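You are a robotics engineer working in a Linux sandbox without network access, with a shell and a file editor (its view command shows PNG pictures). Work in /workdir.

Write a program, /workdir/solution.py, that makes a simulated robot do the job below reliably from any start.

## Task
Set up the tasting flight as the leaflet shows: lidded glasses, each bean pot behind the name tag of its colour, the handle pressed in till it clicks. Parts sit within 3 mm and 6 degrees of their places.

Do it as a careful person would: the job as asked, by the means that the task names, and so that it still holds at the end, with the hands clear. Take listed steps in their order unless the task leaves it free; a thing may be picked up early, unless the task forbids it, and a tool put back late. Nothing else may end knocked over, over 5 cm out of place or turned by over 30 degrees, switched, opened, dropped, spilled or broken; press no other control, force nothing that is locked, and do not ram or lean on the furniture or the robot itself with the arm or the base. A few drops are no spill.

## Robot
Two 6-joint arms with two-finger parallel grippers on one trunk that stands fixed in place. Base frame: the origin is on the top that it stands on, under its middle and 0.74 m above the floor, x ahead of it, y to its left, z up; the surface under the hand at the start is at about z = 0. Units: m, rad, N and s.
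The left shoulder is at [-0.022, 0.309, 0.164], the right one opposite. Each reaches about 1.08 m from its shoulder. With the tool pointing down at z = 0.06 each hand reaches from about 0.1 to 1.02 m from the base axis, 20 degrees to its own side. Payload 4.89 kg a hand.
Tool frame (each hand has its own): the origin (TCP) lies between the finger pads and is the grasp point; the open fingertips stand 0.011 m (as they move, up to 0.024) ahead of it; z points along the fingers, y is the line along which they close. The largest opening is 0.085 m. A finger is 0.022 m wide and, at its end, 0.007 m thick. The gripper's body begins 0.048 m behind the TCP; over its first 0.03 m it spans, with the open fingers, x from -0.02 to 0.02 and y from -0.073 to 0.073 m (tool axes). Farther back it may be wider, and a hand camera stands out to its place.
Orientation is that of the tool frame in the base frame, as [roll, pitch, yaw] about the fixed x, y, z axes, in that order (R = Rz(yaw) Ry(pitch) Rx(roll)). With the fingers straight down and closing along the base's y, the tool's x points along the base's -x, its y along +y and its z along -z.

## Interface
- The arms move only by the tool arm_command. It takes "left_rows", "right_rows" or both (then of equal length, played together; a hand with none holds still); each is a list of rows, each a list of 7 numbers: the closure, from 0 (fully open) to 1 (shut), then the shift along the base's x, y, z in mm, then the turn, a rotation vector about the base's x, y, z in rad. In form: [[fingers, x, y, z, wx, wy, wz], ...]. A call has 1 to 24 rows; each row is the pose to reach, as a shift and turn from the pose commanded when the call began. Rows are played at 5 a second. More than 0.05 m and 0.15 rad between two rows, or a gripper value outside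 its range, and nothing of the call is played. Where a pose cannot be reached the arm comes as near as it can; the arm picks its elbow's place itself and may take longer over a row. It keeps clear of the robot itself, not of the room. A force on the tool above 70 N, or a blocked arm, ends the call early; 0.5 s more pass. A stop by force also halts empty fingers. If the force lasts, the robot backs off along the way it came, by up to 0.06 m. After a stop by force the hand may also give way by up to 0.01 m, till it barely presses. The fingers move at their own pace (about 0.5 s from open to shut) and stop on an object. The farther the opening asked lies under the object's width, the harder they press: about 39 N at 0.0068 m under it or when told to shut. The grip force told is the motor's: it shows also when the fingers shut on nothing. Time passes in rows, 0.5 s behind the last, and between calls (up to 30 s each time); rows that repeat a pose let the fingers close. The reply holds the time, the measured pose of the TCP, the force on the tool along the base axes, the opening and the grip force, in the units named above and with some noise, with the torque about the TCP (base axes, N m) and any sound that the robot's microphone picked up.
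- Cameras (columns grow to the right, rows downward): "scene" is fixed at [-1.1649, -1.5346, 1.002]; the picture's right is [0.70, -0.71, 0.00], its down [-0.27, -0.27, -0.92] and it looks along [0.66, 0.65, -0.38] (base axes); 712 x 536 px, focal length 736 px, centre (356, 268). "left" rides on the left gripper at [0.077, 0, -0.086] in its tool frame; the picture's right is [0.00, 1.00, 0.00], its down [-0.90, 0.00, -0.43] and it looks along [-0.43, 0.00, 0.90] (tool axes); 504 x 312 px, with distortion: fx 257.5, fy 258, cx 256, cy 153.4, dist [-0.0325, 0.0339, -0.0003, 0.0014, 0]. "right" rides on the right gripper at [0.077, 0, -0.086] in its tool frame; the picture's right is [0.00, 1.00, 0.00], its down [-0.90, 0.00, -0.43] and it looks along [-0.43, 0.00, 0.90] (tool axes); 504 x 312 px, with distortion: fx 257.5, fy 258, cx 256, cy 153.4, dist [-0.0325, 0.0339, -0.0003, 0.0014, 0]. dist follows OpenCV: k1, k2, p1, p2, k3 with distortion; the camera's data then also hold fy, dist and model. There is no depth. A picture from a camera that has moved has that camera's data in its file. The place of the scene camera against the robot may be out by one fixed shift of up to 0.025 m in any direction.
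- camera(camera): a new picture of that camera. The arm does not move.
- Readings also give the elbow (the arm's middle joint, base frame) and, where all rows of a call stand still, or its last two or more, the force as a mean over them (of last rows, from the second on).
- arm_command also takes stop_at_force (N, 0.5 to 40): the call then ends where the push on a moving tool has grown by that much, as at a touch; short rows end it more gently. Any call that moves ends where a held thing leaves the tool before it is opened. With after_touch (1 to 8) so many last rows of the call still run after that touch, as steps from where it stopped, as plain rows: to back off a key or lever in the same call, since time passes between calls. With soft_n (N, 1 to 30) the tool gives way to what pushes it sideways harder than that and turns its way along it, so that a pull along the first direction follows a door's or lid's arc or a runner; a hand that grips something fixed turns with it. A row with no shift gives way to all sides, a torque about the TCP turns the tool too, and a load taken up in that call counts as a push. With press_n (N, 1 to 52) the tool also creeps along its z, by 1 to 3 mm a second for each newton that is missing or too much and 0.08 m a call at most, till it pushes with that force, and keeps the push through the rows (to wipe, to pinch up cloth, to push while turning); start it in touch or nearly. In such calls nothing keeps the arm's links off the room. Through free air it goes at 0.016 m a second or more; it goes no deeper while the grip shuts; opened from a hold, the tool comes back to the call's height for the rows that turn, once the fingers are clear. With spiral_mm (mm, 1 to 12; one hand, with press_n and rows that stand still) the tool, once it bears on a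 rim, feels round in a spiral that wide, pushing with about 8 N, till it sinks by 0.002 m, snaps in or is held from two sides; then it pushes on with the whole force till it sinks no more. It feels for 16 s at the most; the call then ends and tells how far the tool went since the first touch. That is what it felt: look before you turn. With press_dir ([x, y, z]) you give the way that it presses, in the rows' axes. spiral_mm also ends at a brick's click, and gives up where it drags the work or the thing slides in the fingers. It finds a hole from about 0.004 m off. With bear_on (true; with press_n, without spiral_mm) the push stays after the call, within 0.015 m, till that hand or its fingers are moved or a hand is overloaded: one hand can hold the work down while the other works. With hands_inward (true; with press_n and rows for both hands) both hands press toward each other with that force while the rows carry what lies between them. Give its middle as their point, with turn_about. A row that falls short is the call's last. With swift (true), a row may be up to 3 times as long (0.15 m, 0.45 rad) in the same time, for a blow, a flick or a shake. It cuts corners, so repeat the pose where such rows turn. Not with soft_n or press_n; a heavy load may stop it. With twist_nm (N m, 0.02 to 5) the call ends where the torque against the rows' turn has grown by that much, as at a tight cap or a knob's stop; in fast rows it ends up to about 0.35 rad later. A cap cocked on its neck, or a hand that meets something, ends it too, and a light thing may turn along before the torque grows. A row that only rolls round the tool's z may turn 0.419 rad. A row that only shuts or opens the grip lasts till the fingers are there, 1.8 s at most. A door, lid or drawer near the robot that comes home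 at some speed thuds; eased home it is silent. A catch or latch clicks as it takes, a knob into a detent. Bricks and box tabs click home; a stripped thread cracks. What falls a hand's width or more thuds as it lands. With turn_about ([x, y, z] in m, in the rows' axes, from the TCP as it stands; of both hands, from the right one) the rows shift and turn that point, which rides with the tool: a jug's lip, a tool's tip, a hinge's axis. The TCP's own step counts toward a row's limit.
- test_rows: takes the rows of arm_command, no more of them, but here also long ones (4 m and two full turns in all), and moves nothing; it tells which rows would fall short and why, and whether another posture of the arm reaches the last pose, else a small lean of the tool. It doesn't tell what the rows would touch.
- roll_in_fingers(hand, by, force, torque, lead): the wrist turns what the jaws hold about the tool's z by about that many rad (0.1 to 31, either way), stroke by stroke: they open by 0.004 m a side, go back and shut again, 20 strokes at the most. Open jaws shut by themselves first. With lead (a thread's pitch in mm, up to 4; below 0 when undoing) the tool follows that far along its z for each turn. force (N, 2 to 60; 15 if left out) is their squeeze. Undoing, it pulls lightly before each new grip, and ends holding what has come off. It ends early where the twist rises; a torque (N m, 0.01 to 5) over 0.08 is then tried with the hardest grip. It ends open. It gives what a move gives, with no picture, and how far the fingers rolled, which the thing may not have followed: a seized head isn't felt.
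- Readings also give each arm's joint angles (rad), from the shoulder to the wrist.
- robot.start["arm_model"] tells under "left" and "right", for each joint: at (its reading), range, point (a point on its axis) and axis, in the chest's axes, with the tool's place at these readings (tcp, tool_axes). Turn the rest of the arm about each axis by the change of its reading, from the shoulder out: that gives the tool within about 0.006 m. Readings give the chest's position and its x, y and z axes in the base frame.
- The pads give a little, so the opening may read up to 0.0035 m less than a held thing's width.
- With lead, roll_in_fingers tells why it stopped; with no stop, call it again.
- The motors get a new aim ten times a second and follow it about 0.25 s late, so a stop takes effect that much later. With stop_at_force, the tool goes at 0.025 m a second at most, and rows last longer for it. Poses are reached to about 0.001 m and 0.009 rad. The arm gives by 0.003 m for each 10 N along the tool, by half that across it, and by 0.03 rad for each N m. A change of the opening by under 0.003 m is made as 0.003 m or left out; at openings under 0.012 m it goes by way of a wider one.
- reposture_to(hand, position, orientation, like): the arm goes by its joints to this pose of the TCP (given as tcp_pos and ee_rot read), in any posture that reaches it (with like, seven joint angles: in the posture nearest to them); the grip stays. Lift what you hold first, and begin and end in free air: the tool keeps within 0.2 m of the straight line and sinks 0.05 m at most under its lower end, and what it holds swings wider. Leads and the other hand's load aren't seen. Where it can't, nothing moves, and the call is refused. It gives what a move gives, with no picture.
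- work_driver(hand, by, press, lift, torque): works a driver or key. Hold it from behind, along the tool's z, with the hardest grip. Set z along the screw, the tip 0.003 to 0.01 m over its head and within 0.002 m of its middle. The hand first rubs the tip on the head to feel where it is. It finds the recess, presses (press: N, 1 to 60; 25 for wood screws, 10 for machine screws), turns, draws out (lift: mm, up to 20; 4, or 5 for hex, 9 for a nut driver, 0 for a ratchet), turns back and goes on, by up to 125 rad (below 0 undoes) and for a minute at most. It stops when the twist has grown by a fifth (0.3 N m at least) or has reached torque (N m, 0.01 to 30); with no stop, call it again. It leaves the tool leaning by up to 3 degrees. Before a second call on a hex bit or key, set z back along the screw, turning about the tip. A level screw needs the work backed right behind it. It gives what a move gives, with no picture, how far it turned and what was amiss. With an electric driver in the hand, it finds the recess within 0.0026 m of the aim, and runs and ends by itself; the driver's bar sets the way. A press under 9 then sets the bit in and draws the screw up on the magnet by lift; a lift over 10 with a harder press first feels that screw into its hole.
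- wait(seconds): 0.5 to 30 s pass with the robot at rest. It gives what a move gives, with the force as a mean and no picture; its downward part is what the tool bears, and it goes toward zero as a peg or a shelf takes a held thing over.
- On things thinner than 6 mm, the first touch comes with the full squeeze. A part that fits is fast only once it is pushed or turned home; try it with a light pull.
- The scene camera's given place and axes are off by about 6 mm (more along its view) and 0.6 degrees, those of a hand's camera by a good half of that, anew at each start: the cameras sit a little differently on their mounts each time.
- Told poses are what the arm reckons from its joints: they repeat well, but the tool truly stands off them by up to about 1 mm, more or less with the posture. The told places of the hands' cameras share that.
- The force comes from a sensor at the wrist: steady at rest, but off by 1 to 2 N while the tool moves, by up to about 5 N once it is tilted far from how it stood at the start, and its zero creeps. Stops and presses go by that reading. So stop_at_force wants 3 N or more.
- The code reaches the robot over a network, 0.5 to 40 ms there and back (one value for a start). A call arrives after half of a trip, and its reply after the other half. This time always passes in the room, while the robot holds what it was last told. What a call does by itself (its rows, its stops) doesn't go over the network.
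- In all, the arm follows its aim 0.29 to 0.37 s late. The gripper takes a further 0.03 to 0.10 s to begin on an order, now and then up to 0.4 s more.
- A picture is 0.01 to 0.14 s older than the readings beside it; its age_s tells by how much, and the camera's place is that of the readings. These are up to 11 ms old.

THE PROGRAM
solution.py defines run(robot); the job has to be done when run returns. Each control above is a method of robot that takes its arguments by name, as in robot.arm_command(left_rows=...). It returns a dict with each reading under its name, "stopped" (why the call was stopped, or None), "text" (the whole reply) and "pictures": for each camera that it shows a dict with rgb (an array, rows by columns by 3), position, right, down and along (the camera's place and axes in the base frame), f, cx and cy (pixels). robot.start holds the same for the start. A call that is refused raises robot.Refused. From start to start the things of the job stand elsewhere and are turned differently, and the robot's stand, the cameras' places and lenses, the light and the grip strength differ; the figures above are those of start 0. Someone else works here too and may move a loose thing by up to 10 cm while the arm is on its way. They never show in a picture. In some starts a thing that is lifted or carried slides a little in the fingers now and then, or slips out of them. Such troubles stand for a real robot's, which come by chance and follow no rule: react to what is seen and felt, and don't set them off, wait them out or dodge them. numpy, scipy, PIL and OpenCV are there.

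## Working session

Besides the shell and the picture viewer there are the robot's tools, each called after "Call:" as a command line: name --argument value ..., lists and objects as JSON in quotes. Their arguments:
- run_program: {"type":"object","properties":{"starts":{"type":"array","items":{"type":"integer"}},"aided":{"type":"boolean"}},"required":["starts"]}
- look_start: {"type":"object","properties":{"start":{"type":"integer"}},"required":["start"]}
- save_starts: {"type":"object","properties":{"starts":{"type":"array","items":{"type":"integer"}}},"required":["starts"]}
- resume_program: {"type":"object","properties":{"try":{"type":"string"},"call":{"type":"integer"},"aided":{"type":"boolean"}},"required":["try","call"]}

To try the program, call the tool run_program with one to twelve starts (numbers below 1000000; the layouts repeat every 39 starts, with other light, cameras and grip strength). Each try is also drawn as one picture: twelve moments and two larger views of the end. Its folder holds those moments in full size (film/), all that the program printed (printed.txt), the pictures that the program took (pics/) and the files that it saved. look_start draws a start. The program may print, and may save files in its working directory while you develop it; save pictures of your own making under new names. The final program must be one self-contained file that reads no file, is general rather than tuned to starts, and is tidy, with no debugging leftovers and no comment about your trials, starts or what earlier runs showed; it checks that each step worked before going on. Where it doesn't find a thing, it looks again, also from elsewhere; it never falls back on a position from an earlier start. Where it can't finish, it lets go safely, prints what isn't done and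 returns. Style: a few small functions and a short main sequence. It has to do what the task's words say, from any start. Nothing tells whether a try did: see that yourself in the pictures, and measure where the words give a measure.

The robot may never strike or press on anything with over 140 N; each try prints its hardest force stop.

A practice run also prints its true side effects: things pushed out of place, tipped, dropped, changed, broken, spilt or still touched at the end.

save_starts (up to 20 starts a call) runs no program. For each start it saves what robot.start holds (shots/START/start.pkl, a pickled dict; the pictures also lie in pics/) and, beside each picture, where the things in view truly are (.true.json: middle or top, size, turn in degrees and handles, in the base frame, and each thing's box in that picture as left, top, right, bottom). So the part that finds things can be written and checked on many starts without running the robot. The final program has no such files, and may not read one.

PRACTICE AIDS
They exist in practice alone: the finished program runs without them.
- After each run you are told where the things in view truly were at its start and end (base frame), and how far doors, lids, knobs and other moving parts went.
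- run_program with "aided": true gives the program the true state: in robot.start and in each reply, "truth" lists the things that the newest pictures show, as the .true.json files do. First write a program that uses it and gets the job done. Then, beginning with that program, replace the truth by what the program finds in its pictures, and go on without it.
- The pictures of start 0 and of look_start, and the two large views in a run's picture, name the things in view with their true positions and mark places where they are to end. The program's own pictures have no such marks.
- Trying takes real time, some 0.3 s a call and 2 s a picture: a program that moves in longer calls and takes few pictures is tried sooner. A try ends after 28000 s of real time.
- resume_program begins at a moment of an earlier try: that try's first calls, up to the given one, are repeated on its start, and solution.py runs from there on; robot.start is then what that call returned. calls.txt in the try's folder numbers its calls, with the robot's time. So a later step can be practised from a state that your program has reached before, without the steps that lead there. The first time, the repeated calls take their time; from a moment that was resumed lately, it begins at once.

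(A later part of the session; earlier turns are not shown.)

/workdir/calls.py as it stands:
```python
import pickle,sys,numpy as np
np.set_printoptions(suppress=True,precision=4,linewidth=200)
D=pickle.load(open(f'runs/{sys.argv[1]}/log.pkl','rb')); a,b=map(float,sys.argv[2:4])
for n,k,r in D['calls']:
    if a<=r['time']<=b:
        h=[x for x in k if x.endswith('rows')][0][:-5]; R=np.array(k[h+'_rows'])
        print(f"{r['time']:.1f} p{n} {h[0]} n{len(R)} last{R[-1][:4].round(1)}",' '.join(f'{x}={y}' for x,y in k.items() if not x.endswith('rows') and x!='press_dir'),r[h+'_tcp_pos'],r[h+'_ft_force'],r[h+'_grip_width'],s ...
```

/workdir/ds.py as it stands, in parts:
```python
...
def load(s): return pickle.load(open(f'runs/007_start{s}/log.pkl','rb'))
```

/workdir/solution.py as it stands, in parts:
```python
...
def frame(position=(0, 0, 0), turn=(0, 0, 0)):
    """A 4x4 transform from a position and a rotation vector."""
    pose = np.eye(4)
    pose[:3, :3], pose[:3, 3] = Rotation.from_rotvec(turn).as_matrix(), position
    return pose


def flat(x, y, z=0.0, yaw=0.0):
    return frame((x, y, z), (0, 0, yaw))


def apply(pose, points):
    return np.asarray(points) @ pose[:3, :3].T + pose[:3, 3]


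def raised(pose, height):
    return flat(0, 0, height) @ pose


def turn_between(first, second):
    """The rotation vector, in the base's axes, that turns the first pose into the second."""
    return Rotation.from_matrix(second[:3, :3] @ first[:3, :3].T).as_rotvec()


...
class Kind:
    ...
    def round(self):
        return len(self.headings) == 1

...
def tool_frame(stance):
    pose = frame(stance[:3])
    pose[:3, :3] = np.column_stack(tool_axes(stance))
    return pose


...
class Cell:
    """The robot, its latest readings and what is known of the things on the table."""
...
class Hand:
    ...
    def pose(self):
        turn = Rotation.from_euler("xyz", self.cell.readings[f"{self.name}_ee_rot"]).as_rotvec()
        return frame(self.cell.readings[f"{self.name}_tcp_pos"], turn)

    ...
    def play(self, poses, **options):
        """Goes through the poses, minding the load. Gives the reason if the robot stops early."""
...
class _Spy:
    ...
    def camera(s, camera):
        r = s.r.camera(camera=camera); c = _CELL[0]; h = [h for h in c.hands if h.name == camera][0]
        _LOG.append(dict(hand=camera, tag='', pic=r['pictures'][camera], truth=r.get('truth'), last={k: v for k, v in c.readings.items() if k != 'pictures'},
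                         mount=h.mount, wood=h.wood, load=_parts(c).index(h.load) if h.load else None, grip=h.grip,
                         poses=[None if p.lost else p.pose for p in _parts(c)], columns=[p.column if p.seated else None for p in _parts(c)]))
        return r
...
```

```bash
cd /workdir && grep -h -A12 "confirm handle" runs/011_start{5,9,14,15,18,20}/notes.txt | grep -E "down|spiral|sway|top|PRESSED|shut" | cut -c1-220 | head -60; cat shots/0/pics/000_scene.true.json | head -c 3000
```

```text
[670 p115] shut 0.0216 [ 0.2852 -0.2175  0.0197] [-0.0041  0.0012 -0.0019]
[689 p118] down [0.0259 0.236  0.5006] [ 0.0018 -0.0057 -0.0022] [ 0.3259  0.1506  0.1663 -1.6108  0.    ]
[700 p119] top [-0.306   0.3514 -0.4833]
[704 p119] PRESSED snap [-0.606   0.1514 -2.1833] [-6.7, -9.4, 50.2]
[738 p121] shut 0.0216 [-0.7282 -0.173  -0.1803] [-0.0069  0.0019 -0.0014]
[721 p120] shut 0.0216 [-0.0842 -0.2515  0.3197] [-0.0035  0.0041 -0.0057]
[734 p123] down [0.1572 0.4499 0.9012] [-0.0034  0.0052  0.0016] [ 0.1716  0.0954  0.1666 -1.9406  0.    ]
[745 p124] top [ 0.1215  0.0595 -0.1833]
[748 p124] PRESSED snap [ 0.5215  0.0595 -1.7833] [-4.9, -10.6, 48.6]
[781 p126] shut 0.0216 [ 0.0467 -0.7864  0.1197] [ 0.0006 -0.0041 -0.0001]
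[634 p115] shut 0.0216 [-0.1031 -1.0969  0.1197] [0.0018 0.001  0.007 ]
[646 p118] down [-0.1006 -0.1564  0.4981] [-0.0007  0.0056  0.0003] [ 0.3943 -0.0392  0.1664  1.8657  0.    ]
[657 p119] top [ 0.7943  0.1963 -0.3833]
[660 p119] PRESSED snap [ 1.1943  0.5963 -1.9833] [-8.2, -6.0, 49.9]
[693 p121] shut 0.0216 [-0.2907  0.1941  0.5197] [ 0.0043  0.003  -0.0073]
[785 p133] TROUBLE handle the left hand did not arrive: stopped in row 19 (left hand): the arm was blocked; the commanded pose is now the measured one
[676 p115] shut 0.0215 [-0.0468  0.7945  0.3197] [ 0.0016 -0.002  -0.0019]
[688 p118] down [-0.1291  0.0993  0.5011] [0.0023 0.0011 0.0024] [ 0.304   0.0514  0.1666 -1.7824  0.    ]
[700 p119] top [ 0.9626 -0.1037 -0.2833]
[703 p119] PRESSED snap [ 1.1626 -0.2037 -1.6833] [-5.2, -8.9, 51.0]
[737 p121] shut 0.0215 [0.0931 0.068  0.2197] [-0.0052 -0.0005 -0.0028]
{"time_s": 0.0, "things": [{"name": "flight board", "centre": [0.265, -0.008, 0.011], "size": [0.36, 0.14, 0.022], "yaw": -85.0, "tilt": 0, "foot_top_z": [0.0, 0.022], "box": [282, 281, 365, 331]}, {"name": "tasting glass", "centre": [0.051, 0.136, 0.03], "size": [0.048, 0.048, 0.06], "yaw": -73.0, "tilt": 0, "foot_top_z": [0.0, 0.06], "box": [244, 294, 259, 304]}, {"name": "aroma lid", "centre": [0.323, 0.249, 0.014], "size": [0.051, 0.051, 0.027], "yaw": -71.0, "tilt": 0, "foot_top_z": [0.0, 0.027], "box": [288, 272, 303, 282]}, {"name": "red bean pot", "centre": [0.314, -0.233, 0.016], "size": [0.032, 0.032, 0.032], "yaw": 20.0, "tilt": 0, "foot_top_z": [0.0, 0.032]}, {"name": "red name tag", "centre": [0.397, -0.296, 0.023], "size": [0.044, 0.004, 0.04], "yaw": -79.0, "tilt": 0, "foot_top_z": [0.003, 0.043], "box": [426, 308, 440, 321]}, {"name": "tasting glass", "centre": [0.118, 0.209, 0.03], "size":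 [0.048, 0.048, 0.06], "yaw": -98.0, "tilt": 0, "foot_top_z": [0.0, 0.06], "box": [248, 283, 259, 302]}, {"name": "aroma lid", "centre": [0.211, 0.334, 0.014], "size": [0.051, 0.051, 0.027], "yaw": -63.0, "tilt": 0, "foot_top_z": [0.0, 0.027], "box": [247, 277, 254, 285]}, {"name": "orange bean pot", "centre": [0.159, -0.183, 0.016], "size": [0.032, 0.032, 0.032], "yaw": -51.0, "tilt": 0, "foot_top_z": [0.0, 0.032], "box": [345, 325, 356, 339]}, {"name": "orange name tag", "centre": [0.452, -0.286, 0.023], "size": [0.044, 0.004, 0.04], "yaw": -79.0, "tilt": 0, "foot_top_z": [0.003, 0.043], "box": [435, 302, 448, 314]}, {"name": "tasting glass", "centre": [0.123, 0.287, 0.03], "size": [0.048, 0.048, 0.06], "yaw": -64.0, "tilt": 0, "foot_top_z": [0.0, 0.06], "box": [234, 276, 250, 297]}, {"name": "aroma lid", "centre": [0.384, 0.299, 0.014], "size": [0.051, 0.051, 0.027], "yaw": -79.0, "tilt": 0, "foot_top_z": [0.0, 0.027], "box": [292, 264, 307, 274]}, {"name": "purple bean pot", "centre": [0.342, -0.353, 0.016], "size": [0.032, 0.032, 0.032], "yaw": 13.0, "tilt": 0, "foot_top_z": [0.0, 0.032], "box": [430, 323, 442, 337]}, {"name": "purple name tag", "centre": [0.385, -0.233, 0.023], "size": [0.044, 0.004, 0.04], "yaw": -79.0, "tilt": 0, "foot_top_z": [0.003, 0.043], "box": [411, 304, 421, 316]}, {"name": "tasting glass", "centre": [0.239, 0.232, 0.03], "size": [0.048, 0.048, 0.06], "yaw": -67.0, "tilt": 0, "foot_top_z": [0.0, 0.06], "box": [272, 270, 287, 292]}, {"name": "aroma lid", "centre": [0.352, 0.407, 0.014], "size": [0.051, 0.051, 0.027], "yaw": -84.0, "tilt": 0, "foot_top_z": [0.0, 0.027], "box": [266, 258, 280, 268]}, {"name": "green bean pot", "centre": [0.132, -0.251, 0.016], "size": [0.032, 0.032, 0.032], "yaw": 64.0, "tilt": 0, "foot_top_z": [0.0, 0.032],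 "box": [355, 335, 365, 351]}]}
```

```bash
cd /workdir && grep -n "handle" runs/011_start19/notes.txt | head -5 | cut -c1-220; sed -n '/\[66[0-9] /,/\[702 /p' runs/011_start19/notes.txt | cut -c1-240; python3 calls.py 011_start19 663 716; python3 - <<'E'
import pickle
D=pickle.load(open('/workdir/runs/011_start19/log.pkl','rb'))
for i in (113,114,115,116,117,118):
    l=D['log'][i]; print(i,[ (t['name'],t['centre'],t['yaw'],t['tilt']) for t in l['truth'] if 'handle' in t['name'] or 'board' in t['name']] if isinstance(l['truth'],list) else l['truth'])
print([c[2]['text'] for c in D['calls'] if 682<c[2]['time']<700])
E
```

```text
4:[76 p14] search handle 0.768 [0.4712 0.0543 0.004 ] [(0.0), (0.02), (0.03), (0.05), (0.08), (0.77)]
210:[664 p114] confirm handle 0.659 [0.7878 0.511 ] -0.00553 [ 0.4711  0.0542  0.2433 -1.4     0.009 ]
211:[668 p115] confirm handle 0.605 [-0.7208  0.4318] 0.00606 [ 0.4711  0.0548  0.1654 -1.409  -0.004 ]
227:[725 p119] TROUBLE handle the right hand met nothing on its way down
229:[744 p123] confirm handle 0 [0. 0.] 0 [ 0.2038  0.0439  0.2459 -1.421  -0.002 ]
[664 p114] confirm handle 0.659 [0.7878 0.511 ] -0.00553 [ 0.4711  0.0542  0.2433 -1.4     0.009 ]
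[668 p115] confirm handle 0.605 [-0.7208  0.4318] 0.00606 [ 0.4711  0.0548  0.1654 -1.409  -0.004 ]
[670 p115] shut 0.0216 [1.2376 0.2622 0.1197] [-0.0024 -0.004   0.001 ]
[672 p116] load 0.553 [0.1895 0.4241 0.    ] 0 None
[675 p117] load 0.552 [ 0.1001  0.3944 -0.    ] 0 None
[675 p117] board 0.755 [-0.1242 -0.022 ] 0.0009
[679 p118] load 0.569 [0.0592 0.6431 0.    ] 0 None
[679 p118] board 0.764 [-0.0682  0.658 ] -0.000298
[682 p118] down [ 0.0827  0.4221 15.0044] [-0.0048  0.0049 -0.0044] [ 0.2033  0.0431  0.1664 -1.4196  0.    ]
[699 p118] spiral  [-0.2173 -0.3779 11.8044] [1.3, 0.2, 5.1]
[701 p118] sway 0.0015 [-1.3173 -0.4779 12.1044] [-0.0007 -0.0088  0.0026] [2.2, 0.1, 5.5] [-0.07, -0.1, 0.16]
[702 p118] sway -0.0015 [ 0.7827 -0.2779 12.0044] [-0.0038  0.0051  0.0026] [1.6, -2.5, 7.6] [0.23, 0.08, 0.04]
663.5 p113 r n12 last[  0.4 219.6   5.2  23.3]  [0.4711, 0.0542, 0.2433] [0.1, 0.8, -1.1] 0.0501  
667.5 p114 r n9 last[  0.4   0.9   0.6 -78. ] stop_at_force=6 [0.4711, 0.0548, 0.1654] [-0.6, 0.6, -0.6] 0.0501  
668.7 p115 r n2 last[ 0.4  0.9  0.  -2.1]  [0.4729, 0.0551, 0.1632] [0.2, 1.0, -0.5] 0.0501  
670.4 p115 r n4 last[1. 0. 0. 0.]  [0.4732, 0.0551, 0.1634] [-0.1, 0.3, -0.1] 0.0216  
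672.2 p115 r n6 last[ 1.  0.  0. 80.]  [0.4728, 0.0548, 0.2432] [0.0, 0.4, -2.5] 0.0216  
674.8 p116 r n9 last[   1.  -269.3  -12.3   26.2]  [0.2031, 0.0424, 0.2696] [0.0, 0.7, -2.7] 0.0216  
679.2 p117 r n9 last[  1.    0.3   0.  -79.2] stop_at_force=6 [0.2038, 0.0427, 0.1902] [-0.4, 0.6, -1.8] 0.0216  
682.1 p118 r n20 last[  1.   -0.5   0.4 -34. ] stop_at_force=5 [0.2034, 0.0435, 0.1814] [-0.2, 0.7, -2.2] 0.0216 stopped in row 11 (right hand): the force on the tool change 
699.4 p118 r n3 last[1. 0. 0. 0.] press_n=8 spiral_mm=4 [0.2031, 0.0427, 0.1782] [1.3, 0.2, 5.1] 0.0216  
700.6 p118 r n3 last[ 1.  -1.5 -0.2 -0. ] press_n=8 [0.202, 0.0426, 0.1785] [2.2, 0.1, 5.5] 0.0216  
702.1 p118 r n4 last[1.  2.6 0.3 0. ] press_n=8 [0.2041, 0.0428, 0.1784] [1.6, -2.5, 7.6] 0.0216  
704.0 p118 r n6 last[ 1.  -4.  -0.6 -0. ] press_n=8 [0.2008, 0.0424, 0.1782] [1.8, 0.1, 8.0] 0.0216  
706.3 p118 r n8 last[1.  5.3 0.8 0. ] press_n=8 [0.2047, 0.043, 0.1779] [-0.8, 0.9, 5.3] 0.0216  
708.7 p118 r n9 last[ 1. -6. -1. -0.] press_n=8 [0.1998, 0.0422, 0.1782] [2.2, 0.6, 6.8] 0.0216  
711.8 p118 r n12 last[1.  7.7 1.2 0. ] press_n=8 [0.2062, 0.0433, 0.1776] [-0.6, 0.9, 4.9] 0.0216  
713.9 p118 r n4 last[0.6 0.  0.  0. ]  [0.206, 0.0433, 0.1776] [0.2, 0.6, -0.9] 0.0335  
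715.6 p118 r n5 last[ 0.6  0.   0.  80. ]  [0.2067, 0.0428, 0.2551] [0.5, 0.2, -0.9] 0.0335  thud
113 [('flight board', [0.239, 0.049, 0.011], 99.0, 0)]
114 [('flight board', [0.239, 0.049, 0.011], 99.0, 0)]
115 [('flight board', [0.239, 0.049, 0.011], 99.0, 0)]
116 [('flight board', [0.239, 0.049, 0.011], 99.0, 0)]
117 [('flight board', [0.239, 0.049, 0.011], 99.0, 0)]
118 [('flight board', [0.239, 0.049, 0.011], 99.0, 0)]
["time: 682.1\nleft_tcp_pos: [-0.1085, 0.975, 0.3295]\nleft_ee_rot: [3.138, 0.002, -1.042]\nleft_ft_force: [-0.7, -0.6, -0.4]\nleft_wrist_torque: [0.09, -0.11, 0.0]\nleft_grip_width: 0.0432\nleft_grip_force: 0.1\nleft_joint angles: [-2.098, 0.171, 0.0, 1.429, 1.602, 1.574, 0.003]\nleft_elbow: [0.0299, 0.486, 0.583]\nright_tcp_pos: [0.2034, 0.0435, 0.1814]\nright_ee_rot: [3.136, -0.004, -1.424]\nright_ft_force: [-0.2, 0.7, -2.2]\nright_wrist_torque: [-0.09, -0.02, -0.01]\nright_grip_width: 0.0216\nright_grip_force: 34.4\nright_joint angles: [0.991, 0.028, 0.0, 1.976, 1.998, 1.571, -0.726]\nright_elbow: [0.0611, -0.4061, 0.589]\nright joints allow a turn about the tool's z of: [3.665, -2.269]\nchest position: [0.0, 0.0, 0.164]\nchest axes: [[1.0, 0.0, 0.0], [0.0, 1.0, 0.0], [0.0, 0.0, 1.0]]\nstopped in row 11 (right hand): the force on the tool changed by as much as was asked; the commanded pose now lies on the row's line, as far along as the tool got", "time: 699.4\nleft_tcp_pos: [-0.1085, 0.975, 0.3295]\nleft_ee_rot: [3.138, 0.002, -1.042]\nleft_ft_force: [-0.7, -0.7, -0.2]\nleft_mean force: [-0.68, -0.7, -0.25]\nleft_wrist_torque: [0.1, -0.12, -0.01]\nleft_grip_width: 0.0432\nleft_grip_force: 0.1\nleft_joint angles: [-2.098, 0.171, 0.0, 1.429, 1.602, 1.574, 0.003]\nleft_elbow: [0.0299, 0.486, 0.583]\nright_tcp_pos: [0.2031, 0.0427, 0.1782]\nright_ee_rot: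 [-3.14, -0.003, -1.414]\nright_ft_force: [1.3, 0.2, 5.1]\nright_mean force: [0.37, -0.1, 5.22]\nright_wrist_torque: [-0.02, -0.13, -0.25]\nright_grip_width: 0.0216\nright_grip_force: 34.5\nright_joint angles: [0.991, 0.028, 0.0, 1.986, 2.014, 1.574, -0.735]\nright_elbow: [0.0611, -0.4061, 0.589]\nright joints allow a turn about the tool's z of: [3.665, -2.269]\nthe right tool went since the first touch: [-0.0003, -0.0008, -0.0029]\nchest position: [0.0, 0.0, 0.164]\nchest axes: [[1.0, 0.0, 0.0], [0.0, 1.0, 0.0], [0.0, 0.0, 1.0]]"]
```

```bash
cd /workdir && mkdir -p exp && cat > exp/cap.py <<'E'

def note(*a): pass
def run(robot):
    np.set_printoptions(suppress=True, precision=3, linewidth=200)
    cell = Cell(robot)
    cell.readings = robot.wait(seconds=0.5)
    hand = cell.hands[1]; hand.opening = 0
    G = tool_frame([0.2033, 0.0431, 0.1664, -1.4196, 0])
    def probe(dx, dy, dyaw, pitch=0):
        goal = G @ frame((dx / 1000, dy / 1000, 0), (0, pitch, dyaw))
        hand.play([raised(goal, 0.02)] * 3)
        hand.play([raised(goal, 0.02)] * 2)
        top = 0.02
        poses = [raised(goal, h) for h in (top, *np.arange(top, 0.003, -0.002))]
        st = hand.play(poses, stop_at_force=4)
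        P = inv(G) @ hand.pose
        r = cell.readings
        f = G[:3, :3].T @ np.array(r['right_ft_force']); t = G[:3, :3].T @ np.array(r['right_wrist_torque'])
        print((dx, dy, dyaw, pitch), 'h %.1f' % (-P[2, 3] * 1000), 'xy', (P[:2, 3] * 1000).round(1), 'rot', Rotation.from_matrix(P[:3, :3]).as_rotvec() * 1000 // 1, 'T', t.round(2), bool(st), flush=True)
        hand.play([raised(hand.pose, 0.02 + P[2, 3])] * 2)
    for dy in (0, 1, -1, 2, -2, 3, -3):
        probe(0, dy, 0)
    for dx in (1, -1, 2, -2, 3, -3):
        probe(dx, 0, 0)
    for dw in (0.005, -0.005, 0.01, -0.01, 0.015, -0.015):
        probe(0, 0, dw)
    probe(0, 0, 0)
    robot.camera(camera='right'); robot.camera(camera='scene')
E
cat src/[a-e]_*.py exp/cap.py > solution.py; python3 -c "import solution"
```

```text
(no output)
```

Call:
resume_program --try "011_start19" --call 507 --aided true

```text
start 19: the program ran to its end; ended at 791 s after 83 calls; force stops 0; side effects: tf handle is still touched; picture: runs/012_start19/film.png
truly, at the start (base frame, m): flight board middle [0.239, 0.049, 0.011], turned 99.0 degrees; tasting glass middle [0.2, 0.275, 0.03], turned -91.0 degrees; aroma lid middle [0.401, 0.298, 0.014], turned -172.0 degrees; red bean pot middle [0.387, -0.169, 0.016], turned -78.0 degrees; red name tag middle [0.465, -0.283, 0.023], turned -80.0 degrees; aroma lid middle [0.342, 0.405, 0.014], turned -62.0 degrees; orange bean pot middle [0.285, -0.176, 0.016], turned -24.0 degrees; orange name tag middle [0.521, -0.274, 0.023], turned -80.0 degrees; tasting glass middle [0.323, 0.27, 0.03], turned -89.0 degrees; aroma lid middle [0.48, 0.302, 0.014], turned -84.0 degrees; purple bean pot middle [0.286, -0.258, 0.016], turned 8.0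 degrees; purple name tag middle [0.455, -0.22, 0.023], turned -80.0 degrees; tasting glass middle [0.25, 0.388, 0.03], turned -99.0 degrees; aroma lid middle [0.424, 0.425, 0.014], turned -90.0 degrees; green bean pot middle [0.399, -0.328, 0.016], turned 70.0 degrees; green name tag middle [0.51, -0.21, 0.023], turned -80.0 degrees
truly, at the end (base frame, m): flight board middle [0.239, 0.049, 0.011], turned 99.0 degrees; tasting glass middle [0.199, 0.077, 0.042], turned -143.0 degrees; aroma lid middle [0.189, 0.147, 0.079], turned 137.0 degrees; red bean pot middle [0.272, -0.053, 0.029], turned -42.0 degrees; red name tag middle [0.308, -0.047, 0.03], turned 99.0 degrees; tasting glass middle [0.188, 0.146, 0.042], turned -99.0 degrees; aroma lid middle [0.21, 0.008, 0.079], turned -174.0 degrees; orange bean pot middle [0.262, 0.017, 0.029], turned -92.0 degrees; orange name tag middle [0.298, 0.022, 0.03], turned 99.0 degrees; tasting glass middle [0.21, 0.009, 0.042], turned -155.0 degrees; aroma lid middle [0.22, -0.06, 0.079], turned -150.0 degrees; purple bean pot middle [0.251, 0.085, 0.029], turned -46.0 degrees; purple name tag middle [0.288, 0.091, 0.03], turned 99.0 degrees; tasting glass middle [0.22, -0.061, 0.042], turned -166.0 degrees; aroma lid middle [0.199, 0.078, 0.079], turned 174.0 degrees; green bean pot middle [0.241, 0.155, 0.029], turned 92.0 degrees
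(0, 0, 0, 0) h 3.5 xy [ 0.  -0.7] rot [8. 2. 2.] T [ 0.23  0.07 -0.03] False
(0, 1, 0, 0) h 13.8 xy [-0.7  0.3] rot [5. 0. 6.] T [-0.03  0.06  0.04] True
(0, -1, 0, 0) h 3.9 xy [-0.4 -1.1] rot [-1. -1.  1.] T [ 0.07 -0.13 -0.04] False
(0, 2, 0, 0) h 15.0 xy [-0.3  1.5] rot [-4.  0. -8.] T [-0.08  0.05  0.01] True
(0, -2, 0, 0) h 3.8 xy [ 0.1 -1.7] rot [3. 5. 1.] T [-0.08  0.1   0.  ] False
(0, 3, 0, 0) h 15.1 xy [-0.2  3.1] rot [ 1.  2. -6.] T [-0.03  0.07  0.01] True
(0, -3, 0, 0) h 13.5 xy [-1.  -3.1] rot [ 1.  4. -5.] T [ 0.09 -0.02  0.03] True
(1, 0, 0, 0) h 14.8 xy [ 1.3 -0. ] rot [-4.  2. -4.] T [-0.01  0.1  -0.01] True
(-1, 0, 0, 0) h 14.9 xy [-0.5 -0.3] rot [ 1. -3. -5.] T [-0.03  0.07  0.  ] True
(2, 0, 0, 0) h 14.8 xy [ 2.3 -0.6] rot [ 1. -2.  4.] T [0.06 0.12 0.01] True
(-2, 0, 0, 0) h 14.8 xy [-2.2 -0.1] rot [ 1. -3. -4.] T [0.05 0.08 0.  ] True
(3, 0, 0, 0) h 14.8 xy [ 3.9 -0.7] rot [-1. -3.  4.] T [-0.01  0.09  0.01] True
(-3, 0, 0, 0) h 14.9 xy [-3.1 -0.5] rot [-4.  4.  4.] T [-0.04  0.08  0.01] True
(0, 0, 0.005, 0) h 14.9 xy [-0.5 -0.2] rot [-4.  4.  4.] T [-0.02  0.09  0.01] True
(0, 0, -0.005, 0) h 14.9 xy [0.1 0.2] rot [ 0. -1. -5.] T [0.01 0.04 0.01] True
(0, 0, 0.01, 0) h 14.4 xy [0.2 0.1] rot [-6.  1.  2.] T [-0.1   0.09  0.02] True
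(0, 0, -0.01, 0) h 14.9 xy [-0.5 -0.1] rot [ -6.   2. -15.] T [-0.07  0.12  0.01] True
(0, 0, 0.015, 0) h 14.0 xy [-0.  -0.5] rot [ 1.  5. 18.] T [-0.04  0.04  0.  ] True
(0, 0, -0.015, 0) h 14.7 xy [-0.  -0.4] rot [  1.   3. -10.] T [-0.02 -0.01  0.  ] True
(0, 0, 0, 0) h 14.6 xy [0.7 0. ] rot [ 0.  1. -3.] T [-0.13  0.09  0.01] True
```

```bash
cd /workdir && cat > exp/cap.py <<'E'

def note(*a): pass
def run(robot):
    np.set_printoptions(suppress=True, precision=3, linewidth=200)
    cell = Cell(robot)
    cell.readings = robot.wait(seconds=0.5)
    hand = cell.hands[1]; hand.opening = 0
    G = tool_frame([0.2033, 0.0431, 0.1664, -1.4196, 0])
    FEET = (0, 0, 0.159)
    def aimed(goal):
        now = hand.pose
        tool = flat(0, 0, 0, 0) @ now
        tool[:3, :3] = (flat(0, 0, 0, turn_between(now, goal)[2] * (abs(turn_between(now, goal)[2]) > 0.003) * 0.6) @ now)[:3, :3]
        return flat(*(apply(goal, FEET) - apply(tool, FEET))) @ tool
    def state():
        P = inv(G) @ hand.pose
        return (apply(P, FEET)[:2] * 1000).round(1), (Rotation.from_matrix(P[:3, :3]).as_rotvec() * 1000).round()
    def probe(dx, dy, force):
        goal = G @ frame((dx / 1000, dy / 1000, 0))
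        hand.play([raised(aimed(goal), 0.018)] * 2)
        a = state()
        g = aimed(goal)
        poses = [raised(g, h) for h in (0.018, 0.018, *np.arange(0.018, 0.005, -0.002))]
        st = hand.play(poses, stop_at_force=force)
        P = inv(G) @ hand.pose
        print((dx, dy, force), 'h %.1f' % (-P[2, 3] * 1000), *a, '->', *state(), bool(st), flush=True)
        hand.play([raised(hand.pose, 0.019 + P[2, 3])] * 2)
    for force in (4, 9):
        for dx, dy in [(0, -1.5), (0, 0), (0, -1.5), (0, -3), (0, -1.5), (1.2, -1.5), (-1.2, -1.5), (0, -0.5), (0, -2.5), (2, -1.5), (-2, -1.5), (0, 0.5), (0, -3.5), (0, -1.5)]:
            probe(dx, dy, force)
E
cat src/[a-e]_*.py exp/cap.py > solution.py; python3 -c "import solution"
```

```text
(no output)
```

Call:
resume_program --try "011_start19" --call 507

```text
start 19: the program ran to its end; ended at 800 s after 85 calls; force stops 0; side effects: tf handle is still touched; picture: runs/013_start19/film.png
truly, at the start (base frame, m): flight board middle [0.239, 0.049, 0.011], turned 99.0 degrees; tasting glass middle [0.2, 0.275, 0.03], turned -91.0 degrees; aroma lid middle [0.401, 0.298, 0.014], turned -172.0 degrees; red bean pot middle [0.387, -0.169, 0.016], turned -78.0 degrees; red name tag middle [0.465, -0.283, 0.023], turned -80.0 degrees; aroma lid middle [0.342, 0.405, 0.014], turned -62.0 degrees; orange bean pot middle [0.285, -0.176, 0.016], turned -24.0 degrees; orange name tag middle [0.521, -0.274, 0.023], turned -80.0 degrees; tasting glass middle [0.323, 0.27, 0.03], turned -89.0 degrees; aroma lid middle [0.48, 0.302, 0.014], turned -84.0 degrees; purple bean pot middle [0.286, -0.258, 0.016], turned 8.0 degrees; purple name tag middle [0.455, -0.22, 0.023], turned -80.0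 degrees; tasting glass middle [0.25, 0.388, 0.03], turned -99.0 degrees; aroma lid middle [0.424, 0.425, 0.014], turned -90.0 degrees; green bean pot middle [0.399, -0.328, 0.016], turned 70.0 degrees; green name tag middle [0.51, -0.21, 0.023], turned -80.0 degrees
truly, at the end (base frame, m): flight board middle [0.239, 0.049, 0.011], turned 99.0 degrees; tasting glass middle [0.199, 0.077, 0.042], turned -143.0 degrees; aroma lid middle [0.189, 0.147, 0.079], turned 137.0 degrees; red bean pot middle [0.272, -0.053, 0.029], turned -42.0 degrees; red name tag middle [0.308, -0.047, 0.03], turned 99.0 degrees; tasting glass middle [0.188, 0.146, 0.042], turned -99.0 degrees; aroma lid middle [0.21, 0.008, 0.079], turned -174.0 degrees; orange bean pot middle [0.262, 0.017, 0.029], turned -92.0 degrees; orange name tag middle [0.298, 0.022, 0.03], turned 99.0 degrees; tasting glass middle [0.21, 0.009, 0.042], turned -155.0 degrees; aroma lid middle [0.22, -0.06, 0.079], turned -150.0 degrees; purple bean pot middle [0.251, 0.085, 0.029], turned -46.0 degrees; purple name tag middle [0.288, 0.091, 0.03], turned 99.0 degrees; tasting glass middle [0.22, -0.061, 0.042], turned -166.0 degrees; aroma lid middle [0.199, 0.078, 0.079], turned 174.0 degrees; green bean pot middle [0.241, 0.155, 0.029], turned 92.0 degrees
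(0, -1.5, 4) h 14.8 [-0.4 -1.7] [ 2. -4.  4.] -> [ 0.6 -1.2] [ 2. -2.  4.] True
(0, 0, 4) h 14.7 [-0.6  0. ] [ 2. -3. -4.] -> [ 1.3 -0. ] [ 2. -1. -4.] True
(0, -1.5, 4) h 14.5 [-0.4 -1.3] [ 2. -3. -4.] -> [-0. -2.] [ 1. -2.  4.] True
(0, -3, 4) h 14.7 [ 0.6 -2.9] [ 2. -4.  4.] -> [-1.  -2.3] [ 1. -3. -5.] True
(0, -1.5, 4) h 14.9 [ 0.1 -1.9] [ 2. -3. -5.] -> [ 0.8 -1.2] [ 2. -2.  4.] True
(1.2, -1.5, 4) h 14.6 [ 0.7 -1.3] [ 2. -3.  4.] -> [ 1.3 -1.8] [-0. -4. -5.] True
(-1.2, -1.5, 4) h 14.5 [-0.9 -0.9] [-0. -4. -5.] -> [-1.3 -1.8] [ 2. -3.  4.] True
(0, -0.5, 4) h 14.9 [ 0.2 -0.7] [ 2. -3.  4.] -> [-0.4  0.2] [ 0. -4. -4.] True
(0, -2.5, 4) h 14.4 [-0.2 -1.9] [ 0. -4. -4.] -> [ 0.5 -2.7] [ 0. -3.  4.] True
(2, -1.5, 4) h 14.9 [ 1.6 -2.3] [ 2. -3.  4.] -> [ 2.1 -1.1] [-0. -4. -4.] True
(-2, -1.5, 4) h 14.9 [-1.8 -0.6] [-0. -4. -4.] -> [-2.5 -1.5] [-1. -4.  4.] True
(0, 0.5, 4) h 14.7 [0.2 0.3] [ 1. -4. -5.] -> [0.5 0.6] [ 1. -3.  4.] True
(0, -3.5, 4) h 6.2 [-0.2 -2.2] [-1. -2. -4.] -> [ 0.  -4.2] [-0. -2.  2.] False
(0, -1.5, 4) h 14.3 [ 0.4 -1.3] [ 0. -2. -4.] -> [-0.7 -2.1] [ 0. -3. -4.] True
(0, -1.5, 9) h 14.6 [ 0.2 -1.6] [ 1. -2.  4.] -> [-0.2 -1.2] [ 1. -2.  4.] True
(0, 0, 9) h 14.4 [0.1 0.2] [ 1. -2. -5.] -> [0.3 0.3] [ 1. -2. -5.] True
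(0, -1.5, 9) h 14.4 [ 0.1 -1.2] [ 0. -2.  4.] -> [-0.  -1.4] [ 0. -2.  4.] True
(0, -3, 9) h 13.2 [-0.  -2.4] [-0. -2. -4.] -> [-0.4 -3.9] [ 1. -7. -6.] True
(0, -1.5, 9) h 14.3 [-0.6 -1.1] [-6. -0.  2.] -> [-0.  -2.2] [-6. -0.  2.] True
(1.2, -1.5, 9) h 14.3 [ 1.4 -1.1] [-6. -0.  2.] -> [ 0.6 -1.7] [-6. -0.  2.] True
(-1.2, -1.5, 9) h 14.3 [-0.7 -1.4] [-6. -0.  2.] -> [-1.8 -1.1] [-6. -0.  2.] True
(0, -0.5, 9) h 14.4 [ 0.5 -1. ] [-6. -0.  2.] -> [ 0.1 -0.4] [-6. -0.  2.] True
(0, -2.5, 9) h 14.3 [ 0.4 -2.6] [-6. -0.  2.] -> [-0.8 -2.6] [-6. -0.  2.] True
(2, -1.5, 9) h 14.4 [ 2.4 -1.6] [-6. -0.  2.] -> [ 2.4 -1.7] [-6. -0.  2.] True
(-2, -1.5, 9) h 14.3 [-2.3 -1.3] [-6. -0.  2.] -> [-2.1 -1.7] [-6. -0.  2.] True
(0, 0.5, 9) h 14.4 [0.1 0.2] [-6. -0.  2.] -> [-0.3  0.8] [-6. -0.  2.] True
(0, -3.5, 9) h 14.1 [ 0.7 -3.6] [-6. -0.  2.] -> [-0.7 -3.8] [-6. -0.  2.] True
(0, -1.5, 9) h 14.2 [-0.7 -2.6] [-6. -0.  2.] -> [-0.1 -1. ] [-6. -0.  2.] True
```

```bash
cd /workdir && cat > exp/cap.py <<'E'

def note(*a): pass
def run(robot):
    np.set_printoptions(suppress=True, precision=3, linewidth=200)
    cell = Cell(robot)
    cell.readings = robot.wait(seconds=0.5)
    hand = cell.hands[1]; hand.opening = 0
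    G = tool_frame([0.2033, 0.0431, 0.1664, -1.4196, 0])
    FEET = (0, 0, 0.159)
    def state():
        P = inv(G) @ hand.pose; r = cell.readings
        f = G[:3, :3].T @ np.array(r['right_ft_force']); t = G[:3, :3].T @ np.array(r['right_wrist_torque'])
        return 'h %.1f' % (-P[2, 3] * 1000), (apply(P, FEET)[:2] * 1000).round(1), (Rotation.from_matrix(P[:3, :3]).as_rotvec() * 1000).round(), f.round(), t.round(1)
    def probe(dx, dy, force):
        goal = G @ frame((dx / 1000, dy / 1000, 0))
        hand.play([raised(goal, 0.018)] * 3)
        poses = [raised(goal, h) for h in (0.018, 0.018, *np.arange(0.018, 0.005, -0.002))]
        st = hand.play(poses, stop_at_force=4)
        print((dx, dy, force), *state(), flush=True)
        h = lambda: (hand.pose - G)[2, 3]
        now = 0
        for a in (0.03, 0, -0.03, 0):
            if h() < 0.007: break
            hand.play([flat(*hand.pose[:2, 3]) @ flat(0, 0, 0, w) @ flat(*-hand.pose[:2, 3]) @ hand.pose for w in np.linspace(0, a - now, 10)], press_n=force, press_dir=[0, 0, -1])
            now = a
            print('   ', a, *state())
        hand.play([raised(hand.pose, 0.02 - h())] * 3)
    probe(0, 0, 5)
    probe(0, 3, 5)
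    probe(0, -3, 5)
    probe(1.5, 0, 5)
    probe(-1.5, 0, 5)
    probe(0, 0, 3)
E
cat src/[a-e]_*.py exp/cap.py > solution.py; python3 -c "import solution"
```

```text
(no output)
```

Call:
resume_program --try "011_start19" --call 507

```text
start 19: the program ran to its end; ended at 761 s after 39 calls; force stops 0; side effects: tf handle is still touched; picture: runs/014_start19/film.png
truly, at the start (base frame, m): flight board middle [0.239, 0.049, 0.011], turned 99.0 degrees; tasting glass middle [0.2, 0.275, 0.03], turned -91.0 degrees; aroma lid middle [0.401, 0.298, 0.014], turned -172.0 degrees; red bean pot middle [0.387, -0.169, 0.016], turned -78.0 degrees; red name tag middle [0.465, -0.283, 0.023], turned -80.0 degrees; aroma lid middle [0.342, 0.405, 0.014], turned -62.0 degrees; orange bean pot middle [0.285, -0.176, 0.016], turned -24.0 degrees; orange name tag middle [0.521, -0.274, 0.023], turned -80.0 degrees; tasting glass middle [0.323, 0.27, 0.03], turned -89.0 degrees; aroma lid middle [0.48, 0.302, 0.014], turned -84.0 degrees; purple bean pot middle [0.286, -0.258, 0.016], turned 8.0 degrees; purple name tag middle [0.455, -0.22, 0.023], turned -80.0 degrees; tasting glass middle [0.25, 0.388, 0.03], turned -99.0 degrees; aroma lid middle [0.424, 0.425, 0.014], turned -90.0 degrees; green bean pot middle [0.399, -0.328, 0.016], turned 70.0 degrees; green name tag middle [0.51, -0.21, 0.023], turned -80.0 degrees
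truly, at the end (base frame, m): flight board middle [0.239, 0.049, 0.011], turned 99.0 degrees; tasting glass middle [0.199, 0.077, 0.042], turned -143.0 degrees; aroma lid middle [0.189, 0.147, 0.079], turned 137.0 degrees; red bean pot middle [0.272, -0.053, 0.029], turned -42.0 degrees; red name tag middle [0.308, -0.047, 0.03], turned 99.0 degrees; tasting glass middle [0.188, 0.146, 0.042], turned -99.0 degrees; aroma lid middle [0.21, 0.008, 0.079], turned -174.0 degrees; orange bean pot middle [0.262, 0.017, 0.029], turned -92.0 degrees; orange name tag middle [0.298, 0.022, 0.03], turned 99.0 degrees; tasting glass middle [0.21, 0.009, 0.042], turned -155.0 degrees; aroma lid middle [0.22, -0.06, 0.079], turned -150.0 degrees; purple bean pot middle [0.251, 0.085, 0.029], turned -46.0 degrees; purple name tag middle [0.288, 0.091, 0.03], turned 99.0 degrees; tasting glass middle [0.22, -0.061, 0.042], turned -166.0 degrees; aroma lid middle [0.199, 0.078, 0.079], turned 174.0 degrees; green bean pot middle [0.241, 0.155, 0.029], turned 92.0 degrees
(0, 0, 5) h 15.0 [0.5 0. ] [-4.  1. -3.] [-1. -0.  2.] [-0.   0.1  0. ]
    0.03 h 13.9 [ 0.1 -0.7] [ -2.  -2. -22.] [ 0. -1. -2.] [-0.1  0.   0.2]
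    0 h 13.4 [ 0.6 -0.7] [  1.  -1. -11.] [ 1. -0. -1.] [ 0.   0.  -0.3]
    -0.03 h 10.9 [ 1.2 -1.8] [ 9.  7. 15.] [ 2. -1.  4.] [ 0.3  0.3 -0.3]
    0 h 0.4 [ 0.  -0.9] [4. 3. 4.] [-0. -0. -1.] [-0.  -0.   0.1]
(0, 3, 5) h 14.9 [0.9 1.7] [4. 4. 2.] [-0. -1.  2.] [-0.1  0.   0. ]
    0.03 h 13.1 [0.3 1.8] [  6.  -2. -24.] [-0. -1.  0.] [-0.1 -0.   0.1]
    0 h 12.6 [0.8 2.6] [ -0.  -2. -13.] [ 3. -1. -3.] [-0.2  0.1 -0.4]
    -0.03 h 10.3 [1.5 1.4] [ 8.  8. 17.] [-1. -2.  2.] [ 0.1  0.2 -0.5]
    0 h 1.6 [1.  2.1] [-0.  4.  4.] [-0. -4. -3.] [0.  0.1 0.1]
(0, -3, 5) h 14.8 [ 0.6 -4.1] [4. 4. 1.] [-0.  0.  2.] [0. 0. 0.]
    0.03 h 14.5 [-0.9 -3.7] [  0.  -0. -22.] [-1.  1. -2.] [0.1 0.1 0.2]
    0 h 14.4 [-1.1 -3.4] [  2.  -2. -12.] [-0.  1. -2.] [ 0.   0.1 -0.3]
    -0.03 h 14.4 [-0.8 -3.5] [ 0. -2. 16.] [ 1.  1. -5.] [ 0.   0.1 -0.5]
    0 h 14.3 [-0.9 -3.2] [-2. -2. 13.] [-0.  0. -3.] [0.  0.1 0.4]
(1.5, 0, 5) h 14.6 [2.  0.1] [-1. -0.  1.] [-1. -0.  2.] [-0.   0.1  0. ]
    0.03 h 14.4 [1.8 0.5] [ -4.   0. -25.] [ 0.  0. -3.] [-0.1  0.1  0.4]
    0 h 14.4 [1.7 0.4] [ -4.   0. -17.] [ 1.  0. -5.] [-0.1  0.  -0.3]
    -0.03 h 14.3 [ 1.9 -0.4] [ 1.  2. 13.] [ 1.  1. -5.] [ 0.   0.1 -0.4]
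    0 h 14.4 [ 1.8 -0.3] [-1.  2.  8.] [ 1.  0. -4.] [-0.  -0.1  0.2]
(-1.5, 0, 5) h 14.4 [-1.5  0.8] [ 0.  2. -1.] [-0. -0.  2.] [-0.  0.  0.]
    0.03 h 12.3 [-1.2  0.9] [  0.   5. -17.] [-3.  1. -3.] [-0.1  0.3  0.2]
    0 h 12.0 [-1.8  0.6] [ 2.  3. -8.] [-4.  0. -3.] [ 0.1  0.2 -0.3]
    -0.03 h 10.0 [-2.2  2. ] [-7. -4. 16.] [-2.  1.  2.] [-0.2 -0.1 -0.5]
    0 h -0.0 [-1.9  0.6] [-4. -5.  8.] [ 1. -1. -2.] [-0.2 -0.1 -0. ]
(0, 0, 3) h 6.6 [-0.2  1.3] [-4. -2.  3.] [-1.  0.  1.] [ 0.1 -0.   0.2]
```

```bash
cd /workdir && grep -H -i -E "slipped|left the tool|SLID" runs/0{07,08,09,10,11}_start*/{printed,notes}.txt 2>/dev/null | grep -v "^runs/011.*printed" | cut -c6-150 | head -50; cat t15.py | head -30
```

```text
008_start0/printed.txt:TROUBLE lid the left hand did not arrive (stopped in row 7 (left hand): the held thing left the tool; the commanded pose i
010_start10/printed.txt:[400 p60] SLID
010_start10/printed.txt:[477 p70] SLID
010_start10/printed.txt:[586 p90] SLID
010_start11/printed.txt:[135 p22] SLID
010_start11/printed.txt:[390 p58] SLID
010_start2/printed.txt:[211 p31] TROUBLE glass the glass slipped out of the fingers
010_start2/printed.txt:[427 p71] SLID
010_start4/printed.txt:[178 p22] SLID
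010_start4/printed.txt:[423 p58] SLID
010_start4/printed.txt:[457 p63] SLID
010_start4/printed.txt:[494 p68] SLID
010_start4/printed.txt:[561 p78] SLID
010_start4/printed.txt:[601 p82] SLID
010_start4/printed.txt:[635 p88] SLID
010_start6/printed.txt:[126 p16] TROUBLE glass the glass slipped out of the fingers
010_start6/printed.txt:[152 p21] TROUBLE glass the glass slipped out of the fingers
010_start6/printed.txt:[441 p68] SLID
010_start7/printed.txt:[118 p20] SLID
010_start7/printed.txt:[374 p60] SLID
010_start7/printed.txt:[410 p65] SLID
010_start7/printed.txt:[440 p70] SLID
010_start7/printed.txt:[484 p75] SLID
010_start8/printed.txt:[398 p71] SLID
010_start8/printed.txt:[444 p81] SLID
010_start10/notes.txt:[400 p60] SLID
010_start10/notes.txt:[477 p70] SLID
010_start10/notes.txt:[586 p90] SLID
010_start11/notes.txt:[135 p22] SLID
010_start11/notes.txt:[390 p58] SLID
010_start2/notes.txt:[211 p31] TROUBLE glass the glass slipped out of the fingers
010_start2/notes.txt:[427 p71] SLID
010_start4/notes.txt:[178 p22] SLID
010_start4/notes.txt:[423 p58] SLID
010_start4/notes.txt:[457 p63] SLID
010_start4/notes.txt:[494 p68] SLID
010_start4/notes.txt:[561 p78] SLID
010_start4/notes.txt:[601 p82] SLID
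010_start4/notes.txt:[635 p88] SLID
010_start6/notes.txt:[126 p16] TROUBLE glass the glass slipped out of the fingers
010_start6/notes.txt:[152 p21] TROUBLE glass the glass slipped out of the fingers
010_start6/notes.txt:[441 p68] SLID
010_start7/notes.txt:[118 p20] SLID
010_start7/notes.txt:[374 p60] SLID
010_start7/notes.txt:[410 p65] SLID
010_start7/notes.txt:[440 p70] SLID
010_start7/notes.txt:[484 p75] SLID
010_start8/notes.txt:[398 p71] SLID
010_start8/notes.txt:[444 p81] SLID
011_start15/notes.txt:[428 p73] SLID orange pot 2.58
from dv import *
import sys
run=sys.argv[1]
for s in sys.argv[2:]:
    D=pickle.load(open(f'runs/{run}_start{s}/log.pkl','rb')); L=D['log']; out=[]
    for i,l in enumerate(L):
        if l['load'] is None or not l['truth'] or L[i-1]['load'] is not None: continue
        p=parts_of(l)[l['load']]; h=l['hand']
        tool=frame(l['last'][h+'_tcp_pos'],Rotation.from_euler('xyz',l['last'][h+'_ee_rot']).as_rotvec())
        c=apply(tool@l['grip'],[0,0,p.kind.size[2]/2]); T=[t for t in l['truth'] if p.kind.name in t['name']]
        if not T: out.append(f'{p.kind.name[0]}?'); continue
        t=min(T,key=lambda t:norm(t['centre']-c)); d=(t['centre']-c)*1000; dt=tool[:3,:3].T@d
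        out.append(f"{p.kind.name[0]}"+(f"[p{i} x{dt[0]:.0f} y{dt[1]:.0f} z{dt[2]:.0f} tilt{stance_of(l['last'],h)[4]:.2f}]" if norm(d)>1.9 else ''))
    print(s,' '.join(out))
    C=D['calls']
    for j,(n,k,r) in enumerate(C):
        if 'left the tool' in str(r['stopped']):
            h=[x for x in k if x.endswith('rows')][0][:-5]
            for n2,k2,r2 in C[j-2:j+1]: print('    ',n2,r2['time'],len(k2[h+'_rows']),r2[h+'_tcp_pos'],r2[h+'_grip_width'],str(r2['stopped'])[:30],r2.get('heard'))
print(L[20]['truth'][1])
```

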